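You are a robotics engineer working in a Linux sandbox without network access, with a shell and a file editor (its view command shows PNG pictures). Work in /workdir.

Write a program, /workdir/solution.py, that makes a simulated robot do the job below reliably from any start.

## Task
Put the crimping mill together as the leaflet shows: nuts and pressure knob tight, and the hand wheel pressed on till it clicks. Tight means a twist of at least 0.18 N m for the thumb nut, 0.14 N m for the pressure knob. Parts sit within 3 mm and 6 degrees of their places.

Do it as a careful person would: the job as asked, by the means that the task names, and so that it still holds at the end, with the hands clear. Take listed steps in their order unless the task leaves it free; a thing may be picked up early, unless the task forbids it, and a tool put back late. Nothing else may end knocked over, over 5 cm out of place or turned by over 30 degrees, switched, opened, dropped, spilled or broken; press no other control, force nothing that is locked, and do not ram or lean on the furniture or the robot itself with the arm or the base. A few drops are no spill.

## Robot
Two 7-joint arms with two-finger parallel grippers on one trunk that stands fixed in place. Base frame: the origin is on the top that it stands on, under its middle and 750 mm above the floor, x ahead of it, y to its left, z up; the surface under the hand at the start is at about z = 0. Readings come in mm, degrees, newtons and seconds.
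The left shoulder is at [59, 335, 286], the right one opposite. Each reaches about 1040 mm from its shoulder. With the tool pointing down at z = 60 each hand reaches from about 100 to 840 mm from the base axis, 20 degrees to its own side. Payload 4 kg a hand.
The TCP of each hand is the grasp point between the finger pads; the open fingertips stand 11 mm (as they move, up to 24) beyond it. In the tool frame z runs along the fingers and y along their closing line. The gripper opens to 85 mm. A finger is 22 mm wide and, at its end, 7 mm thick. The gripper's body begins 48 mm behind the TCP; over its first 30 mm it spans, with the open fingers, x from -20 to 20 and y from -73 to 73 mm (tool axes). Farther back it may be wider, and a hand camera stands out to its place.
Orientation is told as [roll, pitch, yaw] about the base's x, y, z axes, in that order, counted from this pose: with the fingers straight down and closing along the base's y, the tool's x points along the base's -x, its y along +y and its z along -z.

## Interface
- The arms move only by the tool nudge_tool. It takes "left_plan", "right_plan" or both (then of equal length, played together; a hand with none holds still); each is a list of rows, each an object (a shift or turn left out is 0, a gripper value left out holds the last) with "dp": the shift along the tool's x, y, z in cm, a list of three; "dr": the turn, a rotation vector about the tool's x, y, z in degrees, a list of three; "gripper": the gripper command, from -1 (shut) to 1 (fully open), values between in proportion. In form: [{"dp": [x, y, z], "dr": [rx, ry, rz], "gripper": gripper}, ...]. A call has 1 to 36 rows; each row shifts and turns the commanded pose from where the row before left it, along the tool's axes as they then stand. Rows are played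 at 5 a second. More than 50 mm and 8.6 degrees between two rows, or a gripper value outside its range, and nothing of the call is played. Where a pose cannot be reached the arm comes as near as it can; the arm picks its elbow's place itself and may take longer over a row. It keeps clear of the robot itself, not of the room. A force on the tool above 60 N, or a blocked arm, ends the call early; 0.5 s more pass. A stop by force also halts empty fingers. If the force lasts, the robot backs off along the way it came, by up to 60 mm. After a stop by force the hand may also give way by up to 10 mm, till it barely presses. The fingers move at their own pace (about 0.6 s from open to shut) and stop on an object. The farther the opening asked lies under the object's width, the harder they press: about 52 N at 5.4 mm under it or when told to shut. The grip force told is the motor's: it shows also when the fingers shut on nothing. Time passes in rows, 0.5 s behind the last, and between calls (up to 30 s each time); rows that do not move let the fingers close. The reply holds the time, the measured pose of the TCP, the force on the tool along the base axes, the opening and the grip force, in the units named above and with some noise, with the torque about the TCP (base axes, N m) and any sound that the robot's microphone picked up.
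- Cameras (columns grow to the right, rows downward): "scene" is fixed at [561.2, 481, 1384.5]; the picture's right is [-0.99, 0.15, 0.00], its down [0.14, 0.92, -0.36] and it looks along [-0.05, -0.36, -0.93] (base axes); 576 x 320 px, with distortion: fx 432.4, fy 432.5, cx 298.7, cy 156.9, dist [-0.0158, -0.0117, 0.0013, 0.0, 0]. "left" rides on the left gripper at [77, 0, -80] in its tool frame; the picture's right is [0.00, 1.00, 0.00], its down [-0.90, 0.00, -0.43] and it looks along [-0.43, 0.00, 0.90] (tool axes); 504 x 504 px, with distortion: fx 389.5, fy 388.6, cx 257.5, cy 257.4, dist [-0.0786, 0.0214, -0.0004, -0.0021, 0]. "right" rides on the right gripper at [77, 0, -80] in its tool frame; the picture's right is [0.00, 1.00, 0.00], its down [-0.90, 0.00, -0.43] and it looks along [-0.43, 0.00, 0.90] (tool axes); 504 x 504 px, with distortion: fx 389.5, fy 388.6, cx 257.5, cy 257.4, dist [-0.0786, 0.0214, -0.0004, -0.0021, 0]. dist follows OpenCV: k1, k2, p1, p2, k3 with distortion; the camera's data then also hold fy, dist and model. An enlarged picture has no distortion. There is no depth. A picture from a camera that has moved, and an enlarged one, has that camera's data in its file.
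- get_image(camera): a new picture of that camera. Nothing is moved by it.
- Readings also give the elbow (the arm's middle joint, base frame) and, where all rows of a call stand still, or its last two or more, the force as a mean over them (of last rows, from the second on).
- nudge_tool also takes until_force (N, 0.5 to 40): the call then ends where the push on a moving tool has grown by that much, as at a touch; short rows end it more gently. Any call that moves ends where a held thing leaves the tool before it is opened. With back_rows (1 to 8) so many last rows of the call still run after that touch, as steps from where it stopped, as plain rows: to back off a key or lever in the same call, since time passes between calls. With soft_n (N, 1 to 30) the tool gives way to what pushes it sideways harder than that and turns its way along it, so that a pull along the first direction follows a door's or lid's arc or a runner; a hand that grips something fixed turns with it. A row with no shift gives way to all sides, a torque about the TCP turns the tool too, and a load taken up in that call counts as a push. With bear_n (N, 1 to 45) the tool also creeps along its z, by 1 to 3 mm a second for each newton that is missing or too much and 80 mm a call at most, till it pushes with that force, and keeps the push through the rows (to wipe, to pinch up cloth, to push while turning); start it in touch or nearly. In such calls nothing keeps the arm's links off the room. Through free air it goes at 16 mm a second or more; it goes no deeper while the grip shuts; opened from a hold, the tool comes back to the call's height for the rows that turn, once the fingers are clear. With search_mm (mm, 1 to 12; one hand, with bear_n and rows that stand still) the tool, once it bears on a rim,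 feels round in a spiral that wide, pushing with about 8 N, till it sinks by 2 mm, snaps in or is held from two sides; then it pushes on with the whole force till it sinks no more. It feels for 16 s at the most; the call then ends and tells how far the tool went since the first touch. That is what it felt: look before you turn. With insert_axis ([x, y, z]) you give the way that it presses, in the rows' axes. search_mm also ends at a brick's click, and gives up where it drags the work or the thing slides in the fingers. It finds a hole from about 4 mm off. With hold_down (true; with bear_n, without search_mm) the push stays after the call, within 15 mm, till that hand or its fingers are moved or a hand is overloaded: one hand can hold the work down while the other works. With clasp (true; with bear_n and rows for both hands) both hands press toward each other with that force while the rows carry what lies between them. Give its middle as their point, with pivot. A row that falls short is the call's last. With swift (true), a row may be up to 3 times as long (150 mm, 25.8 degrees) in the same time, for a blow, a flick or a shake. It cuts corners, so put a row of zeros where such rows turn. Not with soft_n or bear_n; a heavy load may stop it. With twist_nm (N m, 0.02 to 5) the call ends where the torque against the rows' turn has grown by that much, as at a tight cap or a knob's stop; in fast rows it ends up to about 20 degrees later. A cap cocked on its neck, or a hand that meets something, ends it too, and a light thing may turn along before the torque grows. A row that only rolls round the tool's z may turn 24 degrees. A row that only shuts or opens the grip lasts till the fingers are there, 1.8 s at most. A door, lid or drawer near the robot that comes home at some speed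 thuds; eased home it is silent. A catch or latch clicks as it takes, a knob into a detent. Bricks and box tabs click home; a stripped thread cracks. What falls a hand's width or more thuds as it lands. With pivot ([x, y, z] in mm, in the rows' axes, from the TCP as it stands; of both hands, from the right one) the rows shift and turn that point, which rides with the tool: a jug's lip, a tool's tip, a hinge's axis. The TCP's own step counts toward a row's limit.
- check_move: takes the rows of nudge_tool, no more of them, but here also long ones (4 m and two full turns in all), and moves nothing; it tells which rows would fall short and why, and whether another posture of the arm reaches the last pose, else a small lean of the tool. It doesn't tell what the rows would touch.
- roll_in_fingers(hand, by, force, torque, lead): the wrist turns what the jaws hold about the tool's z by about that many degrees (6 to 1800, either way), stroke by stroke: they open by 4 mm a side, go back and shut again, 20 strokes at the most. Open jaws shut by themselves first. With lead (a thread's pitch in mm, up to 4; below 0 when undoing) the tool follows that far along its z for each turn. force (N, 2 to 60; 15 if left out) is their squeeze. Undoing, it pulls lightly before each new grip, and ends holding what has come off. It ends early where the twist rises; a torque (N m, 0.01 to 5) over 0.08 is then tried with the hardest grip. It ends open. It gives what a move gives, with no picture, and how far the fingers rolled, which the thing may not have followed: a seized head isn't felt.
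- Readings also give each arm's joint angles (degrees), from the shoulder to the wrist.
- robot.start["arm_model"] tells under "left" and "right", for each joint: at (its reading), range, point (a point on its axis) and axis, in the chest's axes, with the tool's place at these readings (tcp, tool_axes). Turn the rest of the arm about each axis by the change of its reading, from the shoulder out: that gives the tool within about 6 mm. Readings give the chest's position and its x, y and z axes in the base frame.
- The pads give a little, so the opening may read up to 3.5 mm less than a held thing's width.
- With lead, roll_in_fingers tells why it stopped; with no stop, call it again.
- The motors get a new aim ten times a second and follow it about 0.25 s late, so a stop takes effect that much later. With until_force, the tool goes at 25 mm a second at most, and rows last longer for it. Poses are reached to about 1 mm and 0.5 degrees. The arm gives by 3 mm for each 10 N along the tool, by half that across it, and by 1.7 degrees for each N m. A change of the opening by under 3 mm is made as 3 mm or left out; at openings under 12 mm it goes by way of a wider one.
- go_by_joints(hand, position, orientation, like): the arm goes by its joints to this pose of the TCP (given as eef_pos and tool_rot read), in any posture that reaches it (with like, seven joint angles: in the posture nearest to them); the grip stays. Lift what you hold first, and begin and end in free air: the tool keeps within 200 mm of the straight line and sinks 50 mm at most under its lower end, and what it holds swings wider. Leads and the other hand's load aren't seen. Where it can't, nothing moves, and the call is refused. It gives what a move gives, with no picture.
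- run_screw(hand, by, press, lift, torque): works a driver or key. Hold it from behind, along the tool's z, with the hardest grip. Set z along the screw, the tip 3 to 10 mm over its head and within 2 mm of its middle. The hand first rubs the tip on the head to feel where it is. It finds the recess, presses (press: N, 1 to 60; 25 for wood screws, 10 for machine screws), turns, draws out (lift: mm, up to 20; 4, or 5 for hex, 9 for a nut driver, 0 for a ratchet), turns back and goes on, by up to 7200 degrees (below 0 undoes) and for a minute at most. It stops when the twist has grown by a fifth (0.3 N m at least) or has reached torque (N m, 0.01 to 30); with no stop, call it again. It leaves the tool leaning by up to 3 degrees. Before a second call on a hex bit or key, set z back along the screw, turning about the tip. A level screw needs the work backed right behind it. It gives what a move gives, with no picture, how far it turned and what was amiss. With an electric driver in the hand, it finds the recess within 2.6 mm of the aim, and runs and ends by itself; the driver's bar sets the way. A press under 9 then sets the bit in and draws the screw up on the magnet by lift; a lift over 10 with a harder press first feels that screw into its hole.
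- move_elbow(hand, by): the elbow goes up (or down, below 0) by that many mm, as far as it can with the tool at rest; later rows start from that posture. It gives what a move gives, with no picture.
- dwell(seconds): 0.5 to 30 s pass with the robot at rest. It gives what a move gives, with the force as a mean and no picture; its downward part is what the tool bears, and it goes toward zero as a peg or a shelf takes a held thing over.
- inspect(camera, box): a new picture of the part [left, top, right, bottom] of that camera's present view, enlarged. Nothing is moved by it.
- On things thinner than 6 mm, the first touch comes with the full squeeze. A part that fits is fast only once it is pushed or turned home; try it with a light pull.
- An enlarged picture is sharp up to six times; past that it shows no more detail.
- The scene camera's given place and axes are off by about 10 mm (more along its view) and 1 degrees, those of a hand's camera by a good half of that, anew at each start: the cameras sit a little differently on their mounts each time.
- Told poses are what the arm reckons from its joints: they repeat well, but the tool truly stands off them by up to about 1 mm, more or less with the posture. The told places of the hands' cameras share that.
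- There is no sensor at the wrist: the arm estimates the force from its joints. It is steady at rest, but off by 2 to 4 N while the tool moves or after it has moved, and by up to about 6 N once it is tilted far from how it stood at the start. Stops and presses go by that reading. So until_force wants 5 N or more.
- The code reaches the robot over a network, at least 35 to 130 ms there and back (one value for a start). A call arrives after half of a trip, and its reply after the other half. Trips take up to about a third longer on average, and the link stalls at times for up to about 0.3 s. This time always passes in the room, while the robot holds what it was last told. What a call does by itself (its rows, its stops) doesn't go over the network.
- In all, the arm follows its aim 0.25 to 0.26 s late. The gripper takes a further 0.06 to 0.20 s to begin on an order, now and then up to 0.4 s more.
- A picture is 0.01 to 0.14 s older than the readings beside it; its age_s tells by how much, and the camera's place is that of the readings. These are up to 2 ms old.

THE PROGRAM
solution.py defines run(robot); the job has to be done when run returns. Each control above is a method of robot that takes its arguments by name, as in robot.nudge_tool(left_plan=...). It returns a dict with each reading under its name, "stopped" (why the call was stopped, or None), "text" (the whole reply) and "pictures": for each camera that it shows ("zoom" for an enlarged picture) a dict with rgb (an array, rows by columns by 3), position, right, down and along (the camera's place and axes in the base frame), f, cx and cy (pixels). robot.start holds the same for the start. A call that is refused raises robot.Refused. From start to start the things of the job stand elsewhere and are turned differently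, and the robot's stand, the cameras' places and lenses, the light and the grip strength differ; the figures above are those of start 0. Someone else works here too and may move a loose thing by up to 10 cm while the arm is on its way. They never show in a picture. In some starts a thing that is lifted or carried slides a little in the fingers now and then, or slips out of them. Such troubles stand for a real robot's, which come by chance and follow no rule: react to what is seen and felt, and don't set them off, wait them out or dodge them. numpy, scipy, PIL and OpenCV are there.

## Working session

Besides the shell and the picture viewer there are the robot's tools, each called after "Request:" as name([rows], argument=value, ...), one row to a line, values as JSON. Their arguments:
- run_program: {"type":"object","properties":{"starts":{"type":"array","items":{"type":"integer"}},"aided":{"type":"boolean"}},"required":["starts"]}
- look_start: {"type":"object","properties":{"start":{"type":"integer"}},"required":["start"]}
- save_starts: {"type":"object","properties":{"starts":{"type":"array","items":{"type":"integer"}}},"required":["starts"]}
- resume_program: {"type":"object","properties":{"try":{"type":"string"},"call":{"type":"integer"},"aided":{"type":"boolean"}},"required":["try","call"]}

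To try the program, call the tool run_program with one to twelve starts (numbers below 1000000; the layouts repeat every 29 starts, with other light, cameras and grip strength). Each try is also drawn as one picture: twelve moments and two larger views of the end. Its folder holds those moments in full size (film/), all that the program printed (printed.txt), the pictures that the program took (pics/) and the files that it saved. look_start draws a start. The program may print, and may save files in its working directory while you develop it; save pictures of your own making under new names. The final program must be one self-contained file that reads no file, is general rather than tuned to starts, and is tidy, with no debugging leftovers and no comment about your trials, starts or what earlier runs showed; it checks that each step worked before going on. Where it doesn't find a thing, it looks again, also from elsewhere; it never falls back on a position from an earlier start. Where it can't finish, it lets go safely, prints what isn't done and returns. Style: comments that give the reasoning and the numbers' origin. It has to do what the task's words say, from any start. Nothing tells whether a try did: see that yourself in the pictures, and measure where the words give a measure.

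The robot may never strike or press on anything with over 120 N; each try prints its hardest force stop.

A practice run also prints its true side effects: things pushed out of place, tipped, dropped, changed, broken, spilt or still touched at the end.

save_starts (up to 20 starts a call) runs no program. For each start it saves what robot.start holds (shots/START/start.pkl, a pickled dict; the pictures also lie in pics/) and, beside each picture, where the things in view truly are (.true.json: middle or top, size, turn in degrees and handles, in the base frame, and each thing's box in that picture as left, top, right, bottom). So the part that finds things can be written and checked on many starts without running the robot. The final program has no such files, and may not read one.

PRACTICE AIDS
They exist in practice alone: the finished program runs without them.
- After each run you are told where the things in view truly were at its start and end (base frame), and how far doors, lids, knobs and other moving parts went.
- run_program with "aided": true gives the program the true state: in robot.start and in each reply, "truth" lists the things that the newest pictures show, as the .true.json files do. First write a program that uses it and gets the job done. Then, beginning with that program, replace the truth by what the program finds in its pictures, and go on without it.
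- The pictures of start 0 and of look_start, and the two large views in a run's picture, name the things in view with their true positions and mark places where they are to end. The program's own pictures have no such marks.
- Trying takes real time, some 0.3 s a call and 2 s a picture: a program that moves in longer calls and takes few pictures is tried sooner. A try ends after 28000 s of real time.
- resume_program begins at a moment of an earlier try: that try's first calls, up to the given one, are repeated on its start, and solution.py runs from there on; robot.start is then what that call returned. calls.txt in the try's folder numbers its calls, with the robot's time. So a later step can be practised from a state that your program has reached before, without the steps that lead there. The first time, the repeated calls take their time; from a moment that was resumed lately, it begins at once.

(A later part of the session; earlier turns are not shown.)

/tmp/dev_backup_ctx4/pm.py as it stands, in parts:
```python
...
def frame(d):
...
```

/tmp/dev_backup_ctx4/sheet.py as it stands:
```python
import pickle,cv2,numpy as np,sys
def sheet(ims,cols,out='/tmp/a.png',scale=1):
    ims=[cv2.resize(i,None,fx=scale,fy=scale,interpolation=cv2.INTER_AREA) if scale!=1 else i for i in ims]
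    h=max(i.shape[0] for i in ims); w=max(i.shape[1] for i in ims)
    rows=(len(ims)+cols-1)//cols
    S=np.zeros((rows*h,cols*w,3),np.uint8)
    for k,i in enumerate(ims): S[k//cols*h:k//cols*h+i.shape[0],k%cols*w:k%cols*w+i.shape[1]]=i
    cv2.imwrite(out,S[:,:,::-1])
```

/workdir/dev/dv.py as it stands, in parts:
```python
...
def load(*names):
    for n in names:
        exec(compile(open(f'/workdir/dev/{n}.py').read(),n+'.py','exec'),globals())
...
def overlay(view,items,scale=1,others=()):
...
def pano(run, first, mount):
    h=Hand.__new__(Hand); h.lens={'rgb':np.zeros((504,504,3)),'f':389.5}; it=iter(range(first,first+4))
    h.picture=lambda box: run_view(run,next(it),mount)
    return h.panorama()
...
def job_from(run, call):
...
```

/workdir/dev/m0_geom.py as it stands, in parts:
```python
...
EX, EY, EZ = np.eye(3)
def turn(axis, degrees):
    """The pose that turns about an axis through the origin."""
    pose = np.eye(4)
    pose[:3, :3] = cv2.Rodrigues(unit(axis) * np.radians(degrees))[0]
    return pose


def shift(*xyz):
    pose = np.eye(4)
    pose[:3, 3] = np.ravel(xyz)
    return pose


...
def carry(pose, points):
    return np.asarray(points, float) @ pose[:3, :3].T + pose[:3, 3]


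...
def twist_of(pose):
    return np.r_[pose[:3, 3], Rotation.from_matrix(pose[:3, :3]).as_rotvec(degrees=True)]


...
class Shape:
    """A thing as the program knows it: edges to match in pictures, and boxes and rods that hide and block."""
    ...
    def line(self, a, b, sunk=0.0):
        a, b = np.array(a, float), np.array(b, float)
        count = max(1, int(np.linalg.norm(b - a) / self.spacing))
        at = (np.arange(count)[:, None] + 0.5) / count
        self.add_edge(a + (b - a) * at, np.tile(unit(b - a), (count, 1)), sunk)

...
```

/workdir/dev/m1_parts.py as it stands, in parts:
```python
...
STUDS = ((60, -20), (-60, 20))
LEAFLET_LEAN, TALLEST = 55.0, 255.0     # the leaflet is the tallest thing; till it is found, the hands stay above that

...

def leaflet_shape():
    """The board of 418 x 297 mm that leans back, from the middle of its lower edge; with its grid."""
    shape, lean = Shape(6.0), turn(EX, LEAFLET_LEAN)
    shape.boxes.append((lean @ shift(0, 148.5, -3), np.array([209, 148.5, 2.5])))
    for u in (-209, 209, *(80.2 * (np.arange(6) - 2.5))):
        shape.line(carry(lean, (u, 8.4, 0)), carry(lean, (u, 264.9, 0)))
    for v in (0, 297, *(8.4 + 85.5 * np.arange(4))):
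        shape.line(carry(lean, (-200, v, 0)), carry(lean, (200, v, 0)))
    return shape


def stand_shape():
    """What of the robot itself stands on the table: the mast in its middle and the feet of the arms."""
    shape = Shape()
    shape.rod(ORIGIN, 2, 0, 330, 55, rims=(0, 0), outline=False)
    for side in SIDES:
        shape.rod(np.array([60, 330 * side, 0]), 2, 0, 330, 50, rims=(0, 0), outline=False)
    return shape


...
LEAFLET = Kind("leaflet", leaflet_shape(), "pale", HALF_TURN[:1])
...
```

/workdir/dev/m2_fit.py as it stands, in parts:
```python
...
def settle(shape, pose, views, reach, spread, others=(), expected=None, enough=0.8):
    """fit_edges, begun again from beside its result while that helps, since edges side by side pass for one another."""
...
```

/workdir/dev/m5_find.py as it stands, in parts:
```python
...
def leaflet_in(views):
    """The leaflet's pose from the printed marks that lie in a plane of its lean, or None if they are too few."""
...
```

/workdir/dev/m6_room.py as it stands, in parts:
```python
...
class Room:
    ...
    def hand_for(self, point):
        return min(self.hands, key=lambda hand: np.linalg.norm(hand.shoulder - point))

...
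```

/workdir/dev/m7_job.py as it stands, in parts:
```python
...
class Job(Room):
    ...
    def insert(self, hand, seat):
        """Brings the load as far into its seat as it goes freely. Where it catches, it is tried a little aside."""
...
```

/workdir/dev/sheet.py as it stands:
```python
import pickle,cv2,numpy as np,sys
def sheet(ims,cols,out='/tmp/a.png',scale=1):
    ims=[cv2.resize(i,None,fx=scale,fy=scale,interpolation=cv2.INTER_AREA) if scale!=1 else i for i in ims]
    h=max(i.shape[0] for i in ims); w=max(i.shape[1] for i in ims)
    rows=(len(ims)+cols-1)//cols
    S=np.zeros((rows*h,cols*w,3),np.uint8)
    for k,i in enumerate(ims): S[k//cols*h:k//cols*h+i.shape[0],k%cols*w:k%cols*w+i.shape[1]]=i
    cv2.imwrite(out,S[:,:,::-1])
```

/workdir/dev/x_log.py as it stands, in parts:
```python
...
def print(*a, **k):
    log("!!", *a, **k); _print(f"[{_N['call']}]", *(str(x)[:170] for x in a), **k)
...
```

```bash
cd /workdir/dev; cat m7_job.py
```

```text
# ---------------------------------------------------------------- the job
HOVER = 5.0     # mm before a part would engage, where it is lined up by sight
EASY = 6.0      # a plan that costs more has a shallow grip or a joint near its end, so a way round is weighed too
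DETOUR = 3.0    # what it costs to set a part down and take it afresh


class Impasse(Trouble):
    """A trouble that beginning the step afresh would only make worse."""


class Job(Room):
    # -------- planning
    def free_seats(self, kind):
        taken = [thing.seat[:3, 3] for thing in self.parts if thing.kind is kind and thing.seat is not None]
        return [seat for seat in kind.seats if all(np.linalg.norm(seat[:3, 3] - place) > 10 for place in taken)]

    def seat_targets(self, kind, frame):
        return [(frame @ seat @ twin, seat @ twin) for seat in self.free_seats(kind) for twin in kind.twins]

    def spot_targets(self, kind, relief):
        """Poses for a part to rest in at three roomy places. Between the things that stand on it, there is table."""
        feet = np.vstack([carry(thing.pose, thing.kind.shape.skin) for thing in (self.frame, self.leaflet, *self.trays)])
        free = np.zeros(Relief.SIZE, np.uint8)
        cv2.fillConvexPoly(free, cv2.convexHull(Relief.cells(feet[feet[:, 2] < 20])[:, ::-1].astype(np.int32)), 1)
        free &= relief.grown[0] < self.frame.pose[2, 3] + TRAY_FLOOR + 2.5
        room = cv2.distanceTransform(free, cv2.DIST_L2, 3)[::5, ::5]
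        places = (5 * np.argwhere(room > kind.radius + 4) + Relief.CORNER).astype(float)
        worth = np.minimum(room[room > kind.radius + 4], kind.radius + 45) - np.linalg.norm(places - self.frame.middle[:2], axis=1) / 8
        spots = []
        for place in places[np.argsort(-worth)]:
            if len(spots) < 3 and all(np.linalg.norm(place - spot) > 100 for spot in spots):
                spots.append(place)
        return [(shift(*spot, self.floor_at((*spot, 0))) @ turn(EZ, yaw) @ rest, None)
                for spot in spots for rest in kind.rests for yaw in range(0, max(180, kind.period(rest)), 30)]

    def direct_plan(self, kind, pose, relief):
        hands = {hand: np.linalg.norm(hand.pose[:2, 3] - pose[:2, 3]) / 600
                 + (self.holding_pose(hand, self.frame.pose)[0] if kind is WHEEL else 0) for hand in self.hands}
        return cheapest(plans_for(kind, pose, grips_on(kind, pose, relief), self.seat_targets(kind, self.frame.pose), hands, relief))

    def plan(self, thing):
        """How to bring a part to its seat, or else to a place from where that is easier; None if there is no way."""
        kind, relief = thing.kind, self.relief(thing)
        best = self.direct_plan(kind, thing.pose, relief)
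        # What could roll away or topple is set down only if nothing else will do.
        if best and (best.cost < EASY + 4 * thing.set_down or kind.round_about is not None and kind is not NUT):
            return best
        grips, hands = grips_on(kind, thing.pose, relief), {hand: DETOUR for hand in self.hands}
        ways = [cheapest(plans_for(kind, thing.pose, grips, [target], hands, relief)) for target in self.spot_targets(kind, relief)]
        for plan in sorted(filter(None, ways), key=lambda plan: plan.cost):
            if best and plan.cost > best.cost:
                break
            sequel = self.direct_plan(kind, plan.target, relief)
            # With no way on from there, the part must at least come nearer to upright, or once lie more freely.
            if sequel or kind.tilt(plan.target) < kind.tilt(thing.pose) + (-20 if thing.set_down else 20):
                plan.cost += sequel.cost if sequel else 20 + kind.tilt(plan.target) / 10
                best = plan if not best or plan.cost < best.cost else best
        return best

    def holding_pose(self, pressing_hand, frame):
        """Where the other hand holds the mill down, on the yoke's far end, while this one presses on the wheel.

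        Returns (cost, pose). The wheel's hand leans outward by about 30 degrees to be clear of the yoke.
        """
        holder = self.other(pressing_hand)
        pressing = pressing_hand.links(frame @ WHEEL.seats[0] @ turn(EY, 30) @ FINGERS_DOWN)
        poses = frame @ shift(-55, -12, 101) @ pointing_down(12, 24) @ shift(0, 0, -finger_tip(0))
        along = poses[:, :3, :3].transpose(0, 2, 1) @ frame[:3, 0]
        gaps = np.array([np.linalg.norm(holder.links(pose)[:, None] - pressing, axis=2).min() for pose in poses])
        # Best with the camera and the lean away from the other hand, and the fingers' wide side along the yoke.
        costs = (holder.strain(poses) + beyond(-gaps, -240, -135) + 0.04 * tilt_of(poses) - 3 * along[:, 2]
                 + 0.5 * (1 + along[:, 0]) + beyond(np.abs(along[:, 1]), 0.2, 0.7))
        return costs.min(), poses[costs.argmin()]

    def choose_front(self):
        """The frame is the same from both ends, so the wheel is given the end where it is easier to press on."""
        wheel = self.find(WHEEL)[0]

        def cost(frame):
            mill = [Thing(kind, frame @ seat) for kind in (YOKE, NUT, KNOB) for seat in kind.seats]
            relief = Relief([self.stand, self.leaflet, self.frame, *self.trays, *mill], frame[2, 3])
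            hands = {hand: self.holding_pose(hand, frame)[0] for hand in self.hands}
            plan = cheapest(plans_for(WHEEL, wheel.pose, grips_on(WHEEL, wheel.pose, relief),
                                      self.seat_targets(WHEEL, frame), hands, relief))
            return plan.cost if plan else 100 + min(hands.values())

        self.move_frame(min((self.frame.pose @ twin for twin in FRAME.twins), key=cost))

    # -------- taking
    def find(self, kind):
        if not self.loose(kind):
            self.seek(kind)
        return self.loose(kind)

    def close_views(self, thing, plan):
        """Two close views of a part; with a plan, the second is from where the fingers will come down."""
        field = 2 * thing.kind.radius + 40
        if not plan:
            hand = self.hand_for(thing.middle)
            self.go_over(hand, thing.middle, 220)
            first = hand.look(thing.middle, field)
            self.go_over(hand, thing.middle, 220, unlike=first)
            return [first, hand.look(thing.middle, field)]
        hand, relief, views = plan.hand, self.relief(), []
        self.make_way_for(hand)
        ready = shift(0, 0, 45) @ thing.pose @ plan.grip
        # With the tool 60 mm back the camera is right over the part, which gives 25 degrees between the two sights.
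        sides = [shift(0, 0, 10) @ ready @ shift(x, y, 0) for x, y in ((-60, 0), (-30, 50), (-30, -50), (50, 0))]
        for pose in (next((pose for pose in sides if np.isfinite(hand.strain(pose))), ready), ready):
            hand.travel(shift(0, 0, max(0, relief.lift(carry(pose, hand.outline()), 12) + 12)) @ pose, relief)
            views.append(hand.look(thing.middle, field))
        return views

    def examine(self, thing, plan):
        """Takes a part's pose afresh, and returns the plan that suits it then."""
        for _ in range(3):
            score, pose = read_part(self.close_views(thing, plan), thing.kind, thing.middle, self.floor_at(thing.middle),
                                    self.around(thing), [thing.pose])
            if score < SURE - 0.07:
                self.forget(thing)
                raise Trouble(f"the {thing.kind.name} isn't seen where it lay")
            thing.pose, looked = pose, plan and plan.hand
            plan = self.plan(thing)
            if plan and plan.hand is looked:
                return plan
        raise Trouble(f"no grip is found for the {thing.kind.name}")

    def close_on(self, hand, thing, faces, grip):
        """Grips a part, and returns the pose that the fingers came down from."""
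        goal = thing.pose @ grip
        above = shift(unit(EZ - goal[2, 1] * goal[:3, 1]) * (2 * min(thing.kind.radius, 15) + 10)) @ goal
        hand.open_to(faces.width + APPROACH_SLACK)
        hand.travel(above, self.relief())
        if hand.glide(goal, 5, until_force=8):
            hand.glide(above)
            raise Trouble(f"the fingers met something on their way down to the {thing.kind.name}")
        hand.open_to(0)
        width = hand.opening
        if not -4.5 < width - faces.width < 2:
            hand.open_to(max(width, faces.width) + APPROACH_SLACK)
            hand.glide(above)
            raise Trouble(f"the fingers shut to {width:.1f} mm on the {thing.kind.name}, which is {faces.width} mm wide")
        # The pads centre the part and square it with themselves.
        held = inverse(hand.pose) @ thing.pose
        axes = held @ faces.axes
        held = turned_about(held, swing(axes[:3, 1], np.sign(axes[1, 1]) * EY), axes[:3, 3])
        hand.load, hand.faces = thing, faces
        hand.taken = hand.load_pose = shift(0, -axes[1, 3], 0) @ held
        return above

    def check_hold(self, hand):
        if hand.opening < hand.faces.width - 5:
            thing, hand.load = hand.load, None
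            thing.pose = hand.pose @ hand.load_pose
            self.forget(thing)
            raise Trouble(f"the {thing.kind.name} has left the fingers")

    def sight_load(self, hand):
        """Takes afresh how the part sits in the fingers. Returns the views, or None if they don't show the part."""
        self.check_hold(hand)
        thing, shape = hand.load, hand.load.kind.shape
        views = [hand.look(carry(hand.pose @ hand.load_pose, shape.middle), 2 * shape.radius + 25), hand.look()]
        tool, pads = views[0].tool, inverse(hand.taken)
        pads[:3, 3] = hand.faces.axes[:3, 3]
        others, expected = self.around(thing, tool @ hand.load_pose), tool @ hand.taken
        # The pads leave it free only to slide and turn between them, and it does so only now and then.
        firm = information_about(pads, (0.4, 0.3, 0.6, 0.5, 1.0, 0.5))
        slid = information_about(pads, (1.5, 0.3, 5.0, 0.5, 10.0, 0.5))
        best = fit_edges(shape, tool @ hand.load_pose, views, 3, firm, others, expected)
        slides = itertools.product((0, 3, 6), (0, -8, 8, -18, 18)) if best.support < 0.75 else [(0, 0)]
        starts = [shift(0, 0, -down) @ expected @ pads @ turn(EY, angle) @ inverse(pads) for down, angle in slides]
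        other = max((fit_edges(shape, start, views, 3, slid, others, expected) for start in starts), key=lambda fit: fit.support)
        if other.support > max(best.support + 0.08, 0.45):
            best, hand.taken = other, inverse(tool) @ other.pose
        if best.support < 0.4:
            return None
        hand.load_pose = inverse(tool) @ best.pose
        return views

    # -------- letting go
    def lift_clear(self, hand):
        """Rises till the fingers have room to open fully."""
        lift = self.relief().lift(carry(hand.aim, hand_shape(85).skin), 4) + 10
        if lift > 0:
            hand.glide(shift(0, 0, max(lift, 30)) @ hand.aim, 10)
        hand.open_to(85)

    def let_go(self, hand):
        thing, hand.load = hand.load, None
        thing.pose = hand.pose @ hand.load_pose
        hand.open_to(max(hand.opening, hand.faces.width + RELEASE_SLACK))
        self.lift_clear(hand)

    def set_down(self, hand, target):
        hand.travel(shift(0, 0, 25) @ target @ inverse(hand.load_pose), self.relief())
        self.sight_load(hand)
        goal = target @ inverse(hand.load_pose)
        hand.follow(steps_between(hand.aim, shift(0, 0, 15) @ goal, 8) + steps_between(
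            shift(0, 0, 15) @ goal, shift(0, 0, -2) @ goal, 3), until_force=6)
        self.let_go(hand)

    def put_back(self, hand):
        """Sets the load down where it was taken, or at a free place if that was on the frame."""
        thing = hand.load
        targets = [thing.pose]
        if np.linalg.norm(thing.middle - self.frame.middle) < FRAME.radius:
            targets = [pose for pose, _ in self.spot_targets(thing.kind, self.relief())] or targets
        tools = np.array(targets) @ inverse(hand.load_pose)
        self.set_down(hand, targets[np.argmin(hand.strain(tools) + 0.1 * tilt_of(tools))])

    # -------- seating
    def tool_for(self, hand, seat, short):
        """The tool's pose that holds its load so many mm short of the seat."""
        return self.frame.pose @ shift(hand.load.kind.way * short) @ seat @ inverse(hand.load_pose)

    def line_up(self, hand, seat):
        """Brings the load before its seat and corrects by sight, with the load and the frame in the same pictures."""
        kind, near = hand.load.kind, False
        for _ in range(6):
            if not near:
                hand.travel(self.tool_for(hand, seat, kind.entry + HOVER + 6), self.relief())
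            views = self.sight_load(hand)
            if not views:
                raise Trouble(f"the {kind.name} isn't seen in the fingers as it was taken")
            near = self.sight_frame(views)
            if not near:
                self.find_frame()
                continue
            goal = self.tool_for(hand, seat, kind.entry + HOVER)
            distance, angle = apart(hand.pose, goal)
            if distance < 1.2 and angle < 1:
                return
            hand.glide(goal, 8)
        if not near:
            raise Trouble(f"the frame isn't seen beside the {kind.name}")

    def insert(self, hand, seat):
        """Brings the load as far into its seat as it goes freely. Where it catches, it is tried a little aside."""
        kind, way = hand.load.kind, self.frame.pose[:3, :3] @ hand.load.kind.way
        sides = [np.zeros(3)] * 2 + [0.9 * side * axis for axis in np.eye(3) if not axis @ kind.way for side in SIDES]
        for aside in sides:
            self.line_up(hand, seat)
            fingers = carry(self.tool_for(hand, seat, 0), finger_sweep(hand.faces.width, RELEASE_SLACK))
            drop = np.clip(self.relief().lift(fingers) + TIP_GAP, 0, kind.drop)
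            before, goal = (self.tool_for(hand, shift(aside) @ seat, short) for short in (kind.entry + 2, drop))
            hand.follow([before] + steps_between(before, goal, 4), until_force=8)
            # A chamfer needs a push to centre the part. The frame slides from 16 N sideways.
            for push in (10, 14, 18, None) if kind.way[2] else (10, None):
                self.check_hold(hand)
                short = (hand.pose - goal)[:3, 3] @ way
                if short < 1.2 + 1.2 * kind.tight:
                    return
                if push:
                    hand.glide(goal, 2, until_force=push)
            self.back_out(hand, seat)
        raise Trouble(f"the {kind.name} stops {short:.1f} mm short of its seat")

    def back_out(self, hand, seat):
        hand.glide(self.tool_for(hand, seat, hand.load.kind.entry + HOVER + 6), 5)

    def sight_seat(self, hand, thing, seat, allowed):
        """Whether a part that was let go at its seat sits within the allowed mm of it; its pose is taken afresh."""
        kind, views = thing.kind, []
        for _ in range(3):
            if views:
                self.go_over(hand, carry(self.frame.pose @ seat, kind.middle), 200, unlike=views[-1])
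            thing.pose = self.frame.pose @ seat
            views += [hand.look(), hand.look(thing.middle, 2 * kind.radius + 25)]
            if not self.sight_frame(views[-2:]):
                self.find_frame()
                views = [hand.look()]
            home, others = self.frame.pose @ seat, self.around(thing)
            fits = [fit_edges(kind.shape, shift(0, 0, height) @ home, views, 3, (0.7, 0.7, 3, 3, 3, 1.5), others)
                    for height in np.arange(0, kind.entry + 4, 3.5)]
            scores = [merit(fit, kind, views, others, whole=False) * (fit.count > 40) for fit in fits]
            thing.pose = fits[np.argmax(scores)].pose
            distance, angle = apart(home, thing.pose)
            if max(scores) > SURE and distance < allowed and angle < 4:
                return True
        if max(scores) < SURE - 0.07:
            self.forget(thing)
            raise Trouble(f"the {kind.name} isn't seen at its seat")
        return False

    # -------- threads and the wheel
    def take_along_axis(self, thing, seat):
        """Grips a nut or knob that stands on its thread so that the wrist can turn it; returns the hand."""
        home = self.frame.pose @ seat
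        thing.pose = shift(0, 0, thing.pose[2, 3] - home[2, 3]) @ home
        options = [(hand.strain(thing.pose @ grip) + cost + np.linalg.norm(hand.pose[:3, 3] - thing.middle) / 400, hand, faces, grip)
                   for faces, grip, cost in grips_on(thing.kind, thing.pose, self.relief(thing))
                   for hand in self.hands if hand.can_screw(thing.pose @ grip)]
        _, hand, faces, grip = min(options, key=lambda option: option[0])
        self.make_way_for(hand)
        hand.travel(shift(0, 0, 45) @ thing.pose @ grip, self.relief())
        before = self.frame.pose
        self.sight_frame([hand.look()])
        thing.pose = self.frame.pose @ inverse(before) @ thing.pose
        self.close_on(hand, thing, faces, grip)
        return hand

    def screw_down(self, hand, seat):
        thing, kind = hand.load, hand.load.kind
        pitch, twist = kind.thread
        if not hand.can_screw(hand.pose) or np.linalg.norm(hand.load_pose[:2, 3]) > 1.2:
            self.let_go(hand)
        for _ in range(3):
            hand = hand if hand.load else self.take_along_axis(thing, seat)
            # The first half turn is made in one grip and under a light push, so that the thread takes.
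            hand.nudge([{}] * 4 + [{"dr": [0, 0, 20]}] * 8, bear_n=6, twist_nm=twist)
            for _ in range(int(kind.tight / pitch / 1.5) + 2):
                stopped = self.link.call("roll_in_fingers", hand=hand.side, by=540, force=15, torque=twist, lead=pitch)["stopped"]
                if stopped:
                    break
            hand.aim = hand.pose
            self.let_go(hand)
            if self.sight_seat(hand, thing, seat, 1.6) and "rose to the torque" in (stopped or ""):
                return
        raise Impasse(f"the {kind.name} doesn't come tight on its seat")

    def press_on(self, hand, seat):
        """Presses the wheel till it clicks. That takes more than the mill's friction, so the other hand holds it down."""
        holder, way = self.other(hand), self.frame.pose[:3, 0]
        try:
            if "snap" not in self.link.sounds:
                holder.open_to(6)
                holder.travel(self.holding_pose(hand, self.frame.pose)[1] @ shift(0, 0, -4), self.relief())
                holder.nudge([{}] * 12, bear_n=28, hold_down=True)
                for _ in range(9):      # each push adds about 5 N
                    if hand.push(-4 * way)["stopped"] or "snap" in self.link.sounds:
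                        break
                hand.ease(way)
                holder.aim = holder.pose
                holder.glide(shift(0, 0, 50) @ holder.aim, 15)
                holder.go_home(self.relief())
        finally:
            if "snap" not in self.link.sounds:
                self.back_out(hand, seat)
        if "snap" not in self.link.sounds:
            raise Trouble("the hand wheel doesn't click")
        self.let_go(hand)

    # -------- the steps
    def fit(self, kind):
        """Fits one part of this kind; on the way it may be set down, to be turned over or brought nearer."""
        for _ in range(5):
            thing, plan = min(((thing, self.plan(thing)) for thing in self.find(kind)),
                              key=lambda entry: entry[1].cost if entry[1] else np.inf)
            plan = self.examine(thing, plan)
            hand, seat = plan.hand, plan.seat
            hand.glide(self.close_on(hand, thing, plan.faces, plan.grip), 8)
            self.check_hold(hand)
            if seat is not None:
                break
            self.set_down(hand, plan.target)
            thing.set_down = True
        else:
            raise Trouble(f"the {kind.name} doesn't come to lie so that it can be fitted")
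        self.link.sounds.clear()
        self.insert(hand, seat)
        if kind.thread:
            self.screw_down(hand, seat)
        elif kind is WHEEL:
            self.press_on(hand, seat)
        else:
            self.let_go(hand)
            if not self.sight_seat(hand, thing, seat, 2.4):
                raise Trouble(f"the {kind.name} sits {apart(self.frame.pose @ seat, thing.pose)[0]:.0f} mm off its seat")
        thing.seat = seat
        self.move_frame(self.frame.pose)

    def empty_hands(self):
        for hand in self.hands:
            hand.aim = hand.pose
            if hand.load:
                with contextlib.suppress(Trouble):
                    self.check_hold(hand)
                    self.put_back(hand)
            if hand.load:
                self.let_go(hand)
            self.lift_clear(hand)

    def persist(self, step, *arguments):
        """Does a step; after a trouble the hands are emptied, the frame is looked for, and it is begun afresh."""
        for attempt in range(7):
            try:
                if attempt:
                    self.empty_hands()
                    self.find_frame()
                return step(*arguments)
            except Trouble as trouble:
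                if isinstance(trouble, Impasse) or attempt == 6:
                    raise
                print(f"Trying again: {trouble}.")

    def assemble(self):
        self.persist(self.survey)
        self.persist(self.choose_front)
        for kind in PARTS:
            while self.free_seats(kind):
                self.persist(self.fit, kind)

    def withdraw(self):
        self.empty_hands()
        for hand in self.hands:
            hand.go_home(self.relief())
```

```bash
cd /workdir/dev; cat x_log.py dv.py build.py; ls; ls ../runs/027_start4 | head -30
```

```text
# ---- development only: logging, overlays, state
import pickle, time, os, traceback, glob
np.set_printoptions(precision=2, suppress=True, linewidth=200)
_LOG = open("log.txt", "w")
_N = {"call": 0, "pic": 0, "t0": time.time()}
_print = print
def log(*a, **k):
    _print(*a, file=_LOG, **k); _LOG.flush()
def print(*a, **k):
    log("!!", *a, **k); _print(f"[{_N['call']}]", *(str(x)[:170] for x in a), **k)
_call = Link.call
def _logged(self, control, **a):
    t = time.time()
    r = _call(self, control, **a)
    _N["call"] += 1
    if control not in ("inspect", "get_image"):
        side = a.get("hand") or ("left" if "left_plan" in a else "right")
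        rows = a.get(side + "_plan", [])
        opts = {k: v for k, v in a.items() if not k.endswith("_plan") and k != "hand"}
        extra = [l[:150] for l in r["text"].split("\n") if not l.startswith(("left_", "right_", "chest", "time_s", "left joints", "right joints"))]
        log(f"      #{_N['call']} t={r.get('time_s')} real={time.time()-t:.1f} {control[:6]} {side[0]} n={len(rows)} {opts or ''} p={r.get(side+'_eef_pos')} r={r.get(side+'_tool_rot')} F={r.get(side+'_wrist_force')} M={r.get(side+'_moment')} w={r.get(side+'_width')} g={r.get(side+'_grip_force')} {extra or ''}")
    return r
Link.call = _logged
def snap(tag, views, items, others=()):
    ims = []
    for v in views[-4:]:
        im = np.ascontiguousarray(v.rgb.copy())
        for shape, pose in items:
            if pose is not None:
                for u in v.project(carry(pose, v.edges_of(shape, pose, [o for o in others if o[0] is not shape])[0])):
                    cv2.circle(im, (int(u[0] * 16), int(u[1] * 16)), 12, (0, 255, 0), -1, cv2.LINE_AA, 4)
        ims.append(im)
    h = max(i.shape[0] for i in ims)
    cv2.imwrite(f"s{_N['call']:04d}_{tag.replace(' ', '')}.jpg", np.hstack([np.pad(i, ((0, h - i.shape[0]), (0, 0), (0, 0))) for i in ims])[:, :, ::-1], [1, 82])
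_FITS = []
_fit = fit_edges
def fit_edges(*a, **k):
    f = _fit(*a, **k); _FITS.append(f); del _FITS[:-60]
    return f
def spy(owner, name, after, before=None):
    inner = owner[name] if isinstance(owner, dict) else getattr(owner, name)
    def outer(*a, **k):
        memo = before(*a, **k) if before else None
        r = inner(*a, **k)
        after(r, memo, *a, **k)
        return r
    owner.__setitem__(name, outer) if isinstance(owner, dict) else setattr(owner, name, outer)
def fresh(value=None):
    _FITS.clear(); return value
def _read(r, memo, views, kind, place, floor, others, known=()):
    if r[1] is not None:
        log(f"   read {kind.name} merit {r[0]:.2f} at {carry(r[1], kind.middle).round(1)} tilt {kind.tilt(r[1]):.0f}" + (f" moved {twist_of(inverse(known[0]) @ r[1])}" if known else ""))
    if known: snap("exam" + kind.name, views, [(kind.shape, r[1])], others)
spy(globals(), "read_part", _read)
spy(globals(), "leaflet_in", lambda r, m, views: (log("   leaflet", None if r is None else twist_of(r)), snap("leaf", views, [(LEAFLET.shape, r)])))
spy(globals(), "recognise", lambda r, m, views, kind, *a, **k: log(f"   recognise {kind.name} {r.support:.2f} {r.pose[:3, 3]}") if len(a[0]) == 1 else None)
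spy(Job, "find_leaflet", lambda r, m, job, hand: log("   leaflet fit", twist_of(job.leaflet.pose), max(f.support for f in _FITS[-7:])))
spy(Job, "calibrate", lambda r, m, job, hand, *a: log("   mount", hand.side, twist_of(hand.mount), "frame", twist_of(job.frame.pose)))
spy(Job, "list_contents", lambda r, m, job, tray, views: snap("tray", views, [(t.kind.shape, t.pose) for t in job.standing()]))
spy(Job, "seek", lambda r, m, job, kind: log("   sought", kind.name))
spy(Job, "choose_front", lambda r, m, job: log("   front", heading(job.frame.pose[:3, 0])))
def _sf(r, before, job, views):
    f = max(_FITS, key=lambda f: f.support)
    log(f"   frame {r} sup {f.support:.2f} n {f.count} moved {twist_of(inverse(before) @ f.pose)}")
    if f.support < 0.65: snap("frame", views, [(FRAME.shape, f.pose)], job.around(job.frame))
spy(Job, "sight_frame", _sf, lambda job, views: fresh(job.frame.pose))
def _sl(r, before, job, hand):
    log(f"   load {bool(r)} firm {_FITS[0].support:.2f} n {_FITS[0].count} slid {max(f.support for f in _FITS[1:]):.2f} moved {twist_of(hand.load_pose @ inverse(before))}")
    if r: snap("load", r, [(hand.load.kind.shape, r[0].tool @ hand.load_pose)])
spy(Job, "sight_load", _sl, lambda job, hand: fresh(hand.load_pose))
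_merit = merit
def merit(fit, kind, views, others, whole=True):
    m = _merit(fit, kind, views, others, whole)
    if not whole: _SEAT.append((round(float(m), 2), fit.count, round(float(fit.pose[2, 3]), 1))); _SEAT_VIEWS[:] = [views, others]
    return m
_SEAT, _SEAT_VIEWS = [], []
_ss = Job.sight_seat
def sight_seat(job, hand, thing, seat, allowed):
    _SEAT.clear()
    try: return _ss(job, hand, thing, seat, allowed)
    finally:
        log(f"   seat {thing.kind.name} off {twist_of(inverse(job.frame.pose @ seat) @ thing.pose)} {_SEAT}")
        if _SEAT: snap("seat" + thing.kind.name, _SEAT_VIEWS[0], [(thing.kind.shape, thing.pose)], _SEAT_VIEWS[1])
Job.sight_seat = sight_seat
spy(Job, "examine", lambda p, m, job, t, old: log(f"   plan {t.kind.name} {'PARK ' + str(p.target[:3, 3]) if p.seat is None else ''} {p.hand.side} cost {p.cost:.1f} drop {p.drop:.1f} tilt {tilt_of(t.pose @ p.grip):.0f} lean {tilt_of(p.target @ p.grip):.0f} hold {p.faces.hold(p.grip):.2f}"))
spy(Job, "insert", lambda r, m, job, hand, seat: log("   inserted", twist_of(inverse(job.frame.pose @ seat) @ hand.pose @ hand.load_pose)))
KINDS = {k.name: k for k in (*PARTS, FRAME, ROLLER_TRAY, YOKE_TRAY, BARE_TRAY, LEAFLET)}
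def save_state(job, kind):
    th = lambda t: (t.kind.name, t.pose, t.seat, t.set_down)
    st = dict(frame=th(job.frame), leaflet=th(job.leaflet), trays=[th(t) for t in job.trays], parts=[th(t) for t in job.parts], last={k.name: v for k, v in job.last_seen.items()},
              hands=[(h.mount, h.offset, dict(h.lens, rgb=np.zeros(h.lens["rgb"].shape, bool))) for h in job.hands], arm_model=job.link.readings["arm_model"], readings={k: v for k, v in job.link.readings.items() if k != "pictures"})
    pickle.dump(st, open(f"state_{_N['call']}.pkl", "wb"))
    log(f"== {kind.name} at call {_N['call']} t {job.link.readings['time_s']} real {time.time()-_N['t0']:.0f} cpu {time.process_time():.0f}")
spy(Job, "fit", lambda *a: None, save_state)
def load_state(robot, path):
    st = pickle.load(open(path, "rb"))
    _N["call"] = int(path.split("_")[-1][:-4])
    class R:
        def __getattr__(s, n): return getattr(robot, n)
    r = R(); r.start = dict(st["readings"], pictures={s: h[2] for s, h in zip(("left", "right"), st["hands"])})
    job = Job(r)
    def th(n, p, s, d):
        t = Thing(KINDS[n], p); t.seat, t.set_down = s, d; return t
    job.frame, job.leaflet = th(*st["frame"]), th(*st["leaflet"])
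    job.trays, job.parts = [th(*t) for t in st["trays"]], [th(*t) for t in st["parts"]]
    job.last_seen = {KINDS[k]: v for k, v in st["last"].items()}
    for h, (m, o, _) in zip(job.hands, st["hands"]): h.mount, h.offset = m, o; h.aim = h.pose
    return job
def guarded(job, steps):
    for step in steps:
        try: step()
        except Trouble as trouble: print("Stopped:", trouble)
        except Exception:
            log(traceback.format_exc()); _print(traceback.format_exc()[-500:])
    print("missing", [kind.name for kind in PARTS for _ in job.free_seats(kind)], job.link.readings["time_s"], round(time.time() - _N["t0"]))
def go_on(job, kinds=PARTS):
    for kind in kinds:
        while job.free_seats(kind): job.persist(job.fit, kind)
import pickle,sys,glob,time
import numpy as np, cv2
from sheet import sheet
np.set_printoptions(precision=2,suppress=True,linewidth=170)
def load(*names):
    for n in names:
        exec(compile(open(f'/workdir/dev/{n}.py').read(),n+'.py','exec'),globals())
def cam_of(p):
    C=np.eye(4); M=np.array([p['right'],p['down'],p['along']]).T
    U,_,V=np.linalg.svd(M); C[:3,:3]=U@V; C[:3,3]=p['position']; return C
def overlay(view,items,scale=1,others=()):
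    im=cv2.resize(view.rgb,None,fx=scale,fy=scale,interpolation=cv2.INTER_CUBIC) if scale!=1 else view.rgb.copy()
    im=np.ascontiguousarray(im)
    for k,(sh,T) in enumerate(items):
        pts,_=view.edges_of(sh,T,others)
        for u in view.project(carry(T,pts)):
            u=(u+.5)*scale-.5
            cv2.circle(im,(int(round(u[0]*16)),int(round(u[1]*16))),14,[(0,255,0),(0,80,255),(255,255,0),(255,0,255)][k%4],-1,cv2.LINE_AA,4)
    return im
import json
def zv(f):
    j=json.load(open(f[:-4]+'.json')); rgb=np.ascontiguousarray(cv2.imread(f)[:,:,::-1])
    told=upright(j['down'],j['along'],j['position'])
    return View(rgb,j['f'],(j['cx'],j['cy']),told,[(hand_shape(85,False),told@inverse(NOMINAL_MOUNT))])
def sv(S,k):
    d=S['views'][k]
    return View(cv2.imdecode(d['rgb'],1),d['f'],d['c'],d['camera'],[(hand_shape(85,False),d['told']@inverse(NOMINAL_MOUNT))] if k!='scene' else [])
load(*[f[:-3] for f in sorted(glob.glob('m[0-8]_*.py'))])
def run_state(run, call=None):
    fs=sorted(glob.glob(f'/workdir/runs/{run}/state_*.pkl'),key=lambda f:int(f.split('_')[-1][:-4]))
    return pickle.load(open(fs[0] if call is None else f'/workdir/runs/{run}/state_{call}.pkl','rb'))
def run_view(run, call, mount=None, opening=85):
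    f=glob.glob(f'/workdir/runs/{run}/pics/{call:03d}_zoom.png')[0]; v=zv(f); v.told=v.camera.copy(); v.tool=v.told@inverse(NOMINAL_MOUNT)
    v.blockers=[(hand_shape(round(opening),False),v.tool)]
    if mount is not None: v.camera=v.told@mount
    return v
def pano(run, first, mount):
    h=Hand.__new__(Hand); h.lens={'rgb':np.zeros((504,504,3)),'f':389.5}; it=iter(range(first,first+4))
    h.picture=lambda box: run_view(run,next(it),mount)
    return h.panorama()
KINDS = {k.name: k for k in (*PARTS, FRAME, ROLLER_TRAY, YOKE_TRAY, BARE_TRAY, LEAFLET)}
def job_from(run, call):
    st=run_state(run,call)
    class R: pass
    r=R(); r.start=dict(st["readings"], pictures={s: h[2] for s, h in zip(("left", "right"), st["hands"])})
    job=Job(r)
    def th(n,p,s,d):
        t=Thing(KINDS[n],p); t.seat,t.set_down=s,d; return t
    job.frame, job.leaflet = th(*st["frame"]), th(*st["leaflet"])
    job.trays, job.parts = [th(*t) for t in st["trays"]], [th(*t) for t in st["parts"]]
    for h,(m,o,_) in zip(job.hands,st["hands"]): h.mount,h.offset=m,o; h.aim=h.pose
    return job
def place(h,P):
    h.link.readings[f'{h.side}_eef_pos']=P[:3,3]-h.offset; h.link.readings[f'{h.side}_tool_rot']=Rotation.from_matrix((P@inverse(FINGERS_DOWN))[:3,:3]).as_euler('xyz',degrees=True); h.aim=h.pose
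def told(p,r):
    P=shift(p); P[:3,:3]=Rotation.from_euler('xyz',r,degrees=True).as_matrix(); return P@FINGERS_DOWN
import sys,glob,os
os.chdir('/workdir/dev')
mods=sorted(glob.glob('m[0-8]_*.py'))
tail=sys.argv[1:] or ['m9_run.py']
open('/workdir/solution.py','w').write(''.join(open(m).read() for m in mods+tail).rstrip()+'\n')
build.py
crops.py
dims.py
dv.py
leaflet.png
m0_geom.py
m1_parts.py
m2_fit.py
m3_arm.py
m4_plan.py
m5_find.py
m6_room.py
m7_job.py
m9_run.py
mosaic.py
mount3.pkl
pm.py
seeds3.pkl
sheet.py
t.py
t2.py
t3.py
truth3.pkl
x_col.py
x_exp.py
x_log.py
x_run.py
xlib.py
calls.txt
film
film.png
log.txt
pics
printed.txt
s0028_leaf.jpg
s0038_leaf.jpg
s0077_tray.jpg
s0092_tray.jpg
s0096_examfeedtable.jpg
s0104_frame.jpg
s0104_load.jpg
s0107_load.jpg
s0110_load.jpg
s0115_seatfeedtable.jpg
s0119_examdeliverytable.jpg
s0127_load.jpg
s0130_load.jpg
s0133_load.jpg
s0138_seatdeliverytable.jpg
s0166_exampaperguide.jpg
s0174_load.jpg
s0177_load.jpg
s0180_load.jpg
s0183_load.jpg
s0186_load.jpg
s0191_seatpaperguide.jpg
s0230_exampaperguide.jpg
s0242_exampaperguide.jpg
```

```bash
cd /workdir/dev; export OMP_NUM_THREADS=1
python3 - <<'E'
import re
s=open('m1_parts.py').read()
s=s.replace("LEAFLET_LEAN, TALLEST = 55.0, 255.0 ","LEAFLET_LEAN, TALLEST = 60.0, 270.0 ")
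old=s[s.index("def leaflet_shape():"):s.index("def stand_shape():")]
new='''def leaflet_shape():
    """The board of 420 x 302 mm that leans back, from the middle of its foot; with the grid printed on it."""
    shape, lean = Shape(6.0), turn(EX, LEAFLET_LEAN)
    shape.boxes.append((lean @ shift(0, 152.5, -3), np.array([210, 152.5, 2.5])))
    for u in (-210, 210, *(80.7 * (np.arange(6) - 2.5))):
        shape.line(carry(lean, (u, 10, 0)), carry(lean, (u, 272.5, 0)))
    for v in (3, 305, *(10 + 87.5 * np.arange(4))):
        shape.line(carry(lean, (-200, v, 0)), carry(lean, (200, v, 0)))
    return shape


'''
s=s.replace(old,new); open('m1_parts.py','w').write(s)
E
cat > /tmp/a1.py <<'E'
import sys; sys.path.insert(0,'/workdir/dev')
from dv import *
ims=[]
for run,(a,b),st in (('027_start2',(36,41),2),('027_start3',(25,30),3),('027_start4',(38,43),4),('027_start19',(69,75),19)):
    job=job_from(run,None)
    j=json.load(open(glob.glob(f'/workdir/runs/{run}/pics/{a:03d}_zoom.json')[0]))
    hand=job.hand_for(job.frame.middle)
    views=[pano(run,a,hand.mount),pano(run,b,hand.mount)]
    t=time.time(); pose=leaflet_in(views)
    tr=[t for t in json.load(open(f'/workdir/shots/{st}/pics/000_scene.true.json'))['things'] if 'leaf' in t['name']]
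    print(run,hand.side,twist_of(pose), tr[0] if tr else None)
    for reach in (8,16):
        f=settle(LEAFLET.shape, pose, views, reach, (reach*2, 3, 1, 0.2, 0.2, 1))
        print('   ',reach,twist_of(f.pose),f.support, carry(f.pose,LEAFLET.middle))
    ims.append(cv2.resize(overlay(views[0],[(LEAFLET.shape,f.pose)]),None,fx=.6,fy=.6,interpolation=cv2.INTER_AREA))
cv2.imwrite('/tmp/o.png',np.vstack([np.hstack(ims[:2]),np.hstack(ims[2:])])[:,:,::-1])
E
python3 /tmp/a1.py
```

```text
027_start2 right [ 296.16 -146.24    0.      0.      0.    135.  ] None
    8 [ 296.68 -145.93    0.47    0.03   -0.24  134.85] 0.8211722479598976 [ 240.67 -201.95  130.81]
    16 [ 297.6  -145.34    1.12    0.29   -0.35  134.44] 0.7903899768303146 [ 241.54 -201.31  131.46]
027_start3 right [336.02 -92.4    0.     0.     0.    90.  ] None
    8 [335.99 -92.12   1.61   0.23  -0.36  89.83] 0.8471105709122715 [256.95 -92.74 132.06]
    16 [335.97 -92.14   1.63   0.23  -0.36  89.83] 0.85094150958219 [256.93 -92.75 132.08]
027_start4 right [ 281.46 -162.79    0.      0.      0.    131.  ] None
    8 [ 283.83 -163.57   -0.39   -0.15   -0.13  130.67] 0.7314698232779294 [ 223.69 -215.05  129.98]
    16 [ 283.86 -163.58   -0.36   -0.17   -0.12  130.68] 0.7274442919355429 [ 223.7  -215.04  130.02]
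027_start19 right [ 389.55 -271.65    0.      0.      0.    135.  ] None
    8 [ 386.06 -270.34    0.87    0.05   -0.34  134.93] 0.7365264111308358 [ 330.09 -326.62  131.12]
    16 [ 386.7  -269.79    1.13    0.45   -0.23  134.55] 0.734956299240295 [ 331.09 -325.8   131.65]
```

View /tmp/o.png

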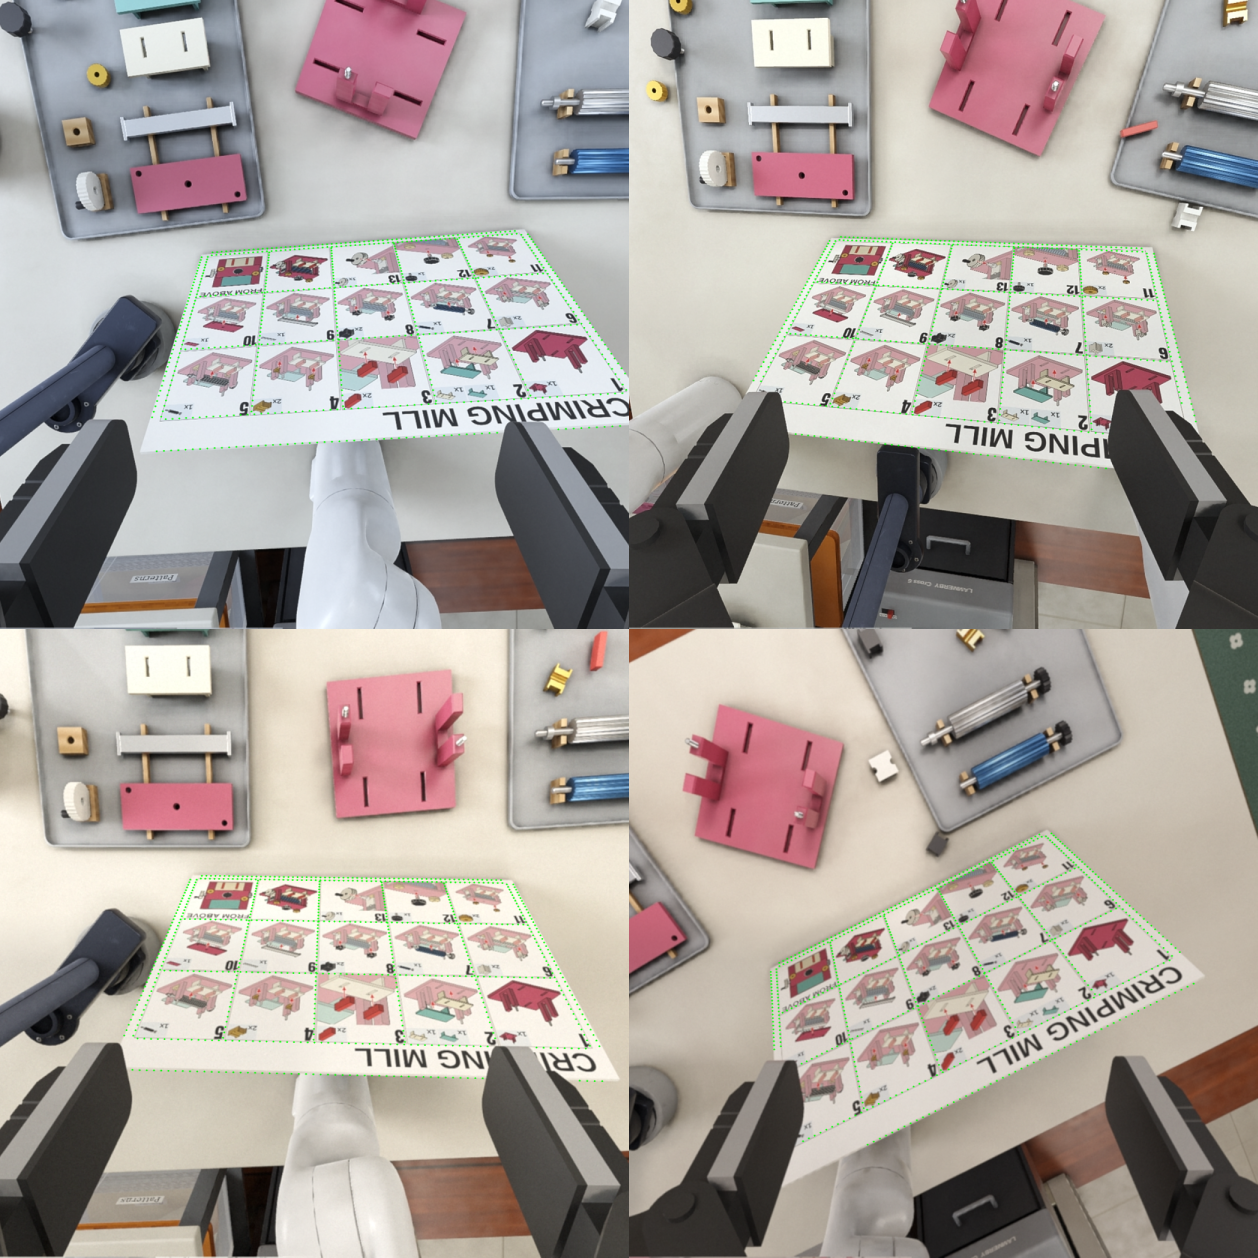

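```bash
cd /workdir/dev; export OMP_NUM_THREADS=1
for s in 2 3 4 19; do echo "== $s"; grep -E "mount|leaflet fit" ../runs/027_start$s/log.txt | cut -c1-170 | head -5; grep -n "inspect" ../runs/027_start$s/calls.txt | awk '{print $1}' | head -48 | tr '\n' ' ' | cut -c1-10; ls ../runs/027_start$s/pics | grep zoom.png | head -48 | cut -c1-3 | tr '\n' ' '; echo; done; head -12 ../runs/027_start4/calls.txt | cut -c1-200; cat ../runs/027_start4/pics/038_zoom.json | head -c 900
```

```text
== 2
   mount right [ 1.2  -0.84  7.2   0.1  -0.61 -0.06] frame [477.81 -13.22  -0.21   0.     0.    19.41]
   leaflet fit [ 299.5  -142.63   -0.04    0.57    1.04  134.82] 0.5145325589472126
   mount right [ 1.01 -1.34  7.64  0.05 -0.57 -0.13] frame [478.41 -13.62  -0.85   0.     0.    19.49]
   mount left [ 1.56  1.87  7.78 -0.33 -0.1   0.72] frame [476.68 -14.07  -0.55   0.     0.    19.62]
9:9 11:11 
012 015 017 020 022 025 026 027 028 030 031 032 033 036 037 038 039 041 042 043 044 047 049 052 054 057 059 067 070 072 075 077 080 083 085 086 087 088 090 091 092 093 100 100 100 100 100 100 
== 3
   mount right [-1.06  2.2  -6.37 -0.49  0.09  0.37] frame [ 543.95 -118.85    0.02    0.      0.     67.45]
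   leaflet fit [339.42 -90.97   0.78   0.31   0.08  90.31] 0.5285957845354663
   mount right [-1.34  2.15 -6.07 -0.5   0.14  0.31] frame [ 544.13 -118.81   -0.17    0.      0.     67.51]
   mount left [-3.41  0.27  1.32  0.   -0.19 -0.52] frame [ 542.74 -118.9    -0.04    0.      0.     67.41]
9:9 11:11 
012 015 017 020 022 025 026 027 028 030 031 032 033 036 038 041 043 046 048 054 056 059 061 064 066 069 071 072 073 074 076 077 078 079 084 086 087 088 089 091 092 093 094 099 100 100 100 101 
== 4
   mount right [ 1.72 -0.75  6.44  0.13 -0.06 -0.71] frame [437.53 -95.76  -3.63   0.     0.   135.76]
   leaflet fit [ 289.72 -136.61    0.34   -0.03    0.03  129.85] 0.15282205825991363
   mount right [ 0.99 -0.8   5.51  0.06  0.15 -1.07] frame [438.6  -97.2   -1.74   0.     0.   136.21]
   mount left [ 3.73 -1.25 -0.14 -0.17  0.41  0.26] frame [435.2  -94.79  -0.25   0.     0.   136.19]
10:10 12:1
014 017 019 022 024 027 028 029 030 032 033 034 035 038 039 040 041 043 044 045 046 049 051 054 056 059 061 068 070 073 075 078 080 083 085 086 087 088 090 091 092 093 100 100 100 100 100 100 
== 19
   mount right [ -3.59  -8.81 -14.03  -0.21   0.37   0.56] frame [460.99 -62.47  -0.58   0.     0.    93.07]
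   leaflet fit [ 388.26 -261.43    0.36   -0.11    0.    138.  ] 0.36074536097518417
   mount right [ -3.48  -8.49 -14.1   -0.19   0.35   0.62] frame [461.12 -62.64  -0.47   0.     0.    93.  ]
   mount left [-1.02  2.23  0.34 -0.42  0.28  0.12] frame [461.11 -62.59   0.03   0.     0.    92.96]
9:9 11:11 
012 015 017 020 023 026 027 028 029 031 032 033 034 037 038 039 040 042 043 044 045 047 048 050 051 053 054 055 056 058 059 061 062 064 065 066 067 069 070 071 072 075 076 077 078 081 083 086 
1 7.9 s nudge_tool
2 9.3 s nudge_tool
3 10.2 s move_elbow
4 18.1 s nudge_tool
5 19.3 s nudge_tool
6 26.7 s go_by_joints
7 27.6 s move_elbow
8 27.7 s get_image
9 33.0 s nudge_tool
10 33.1 s inspect
11 38.6 s nudge_tool
12 38.6 s inspect
{"position": [279.7, -123.4, 630.9], "right": [0.6474, -0.7618, -0.0233], "down": [-0.7467, -0.6402, 0.1802], "along": [-0.1522, -0.0993, -0.9833], "f": 683.2, "cx": 476.1, "cy": 477.3, "age_s": 0.037}
```

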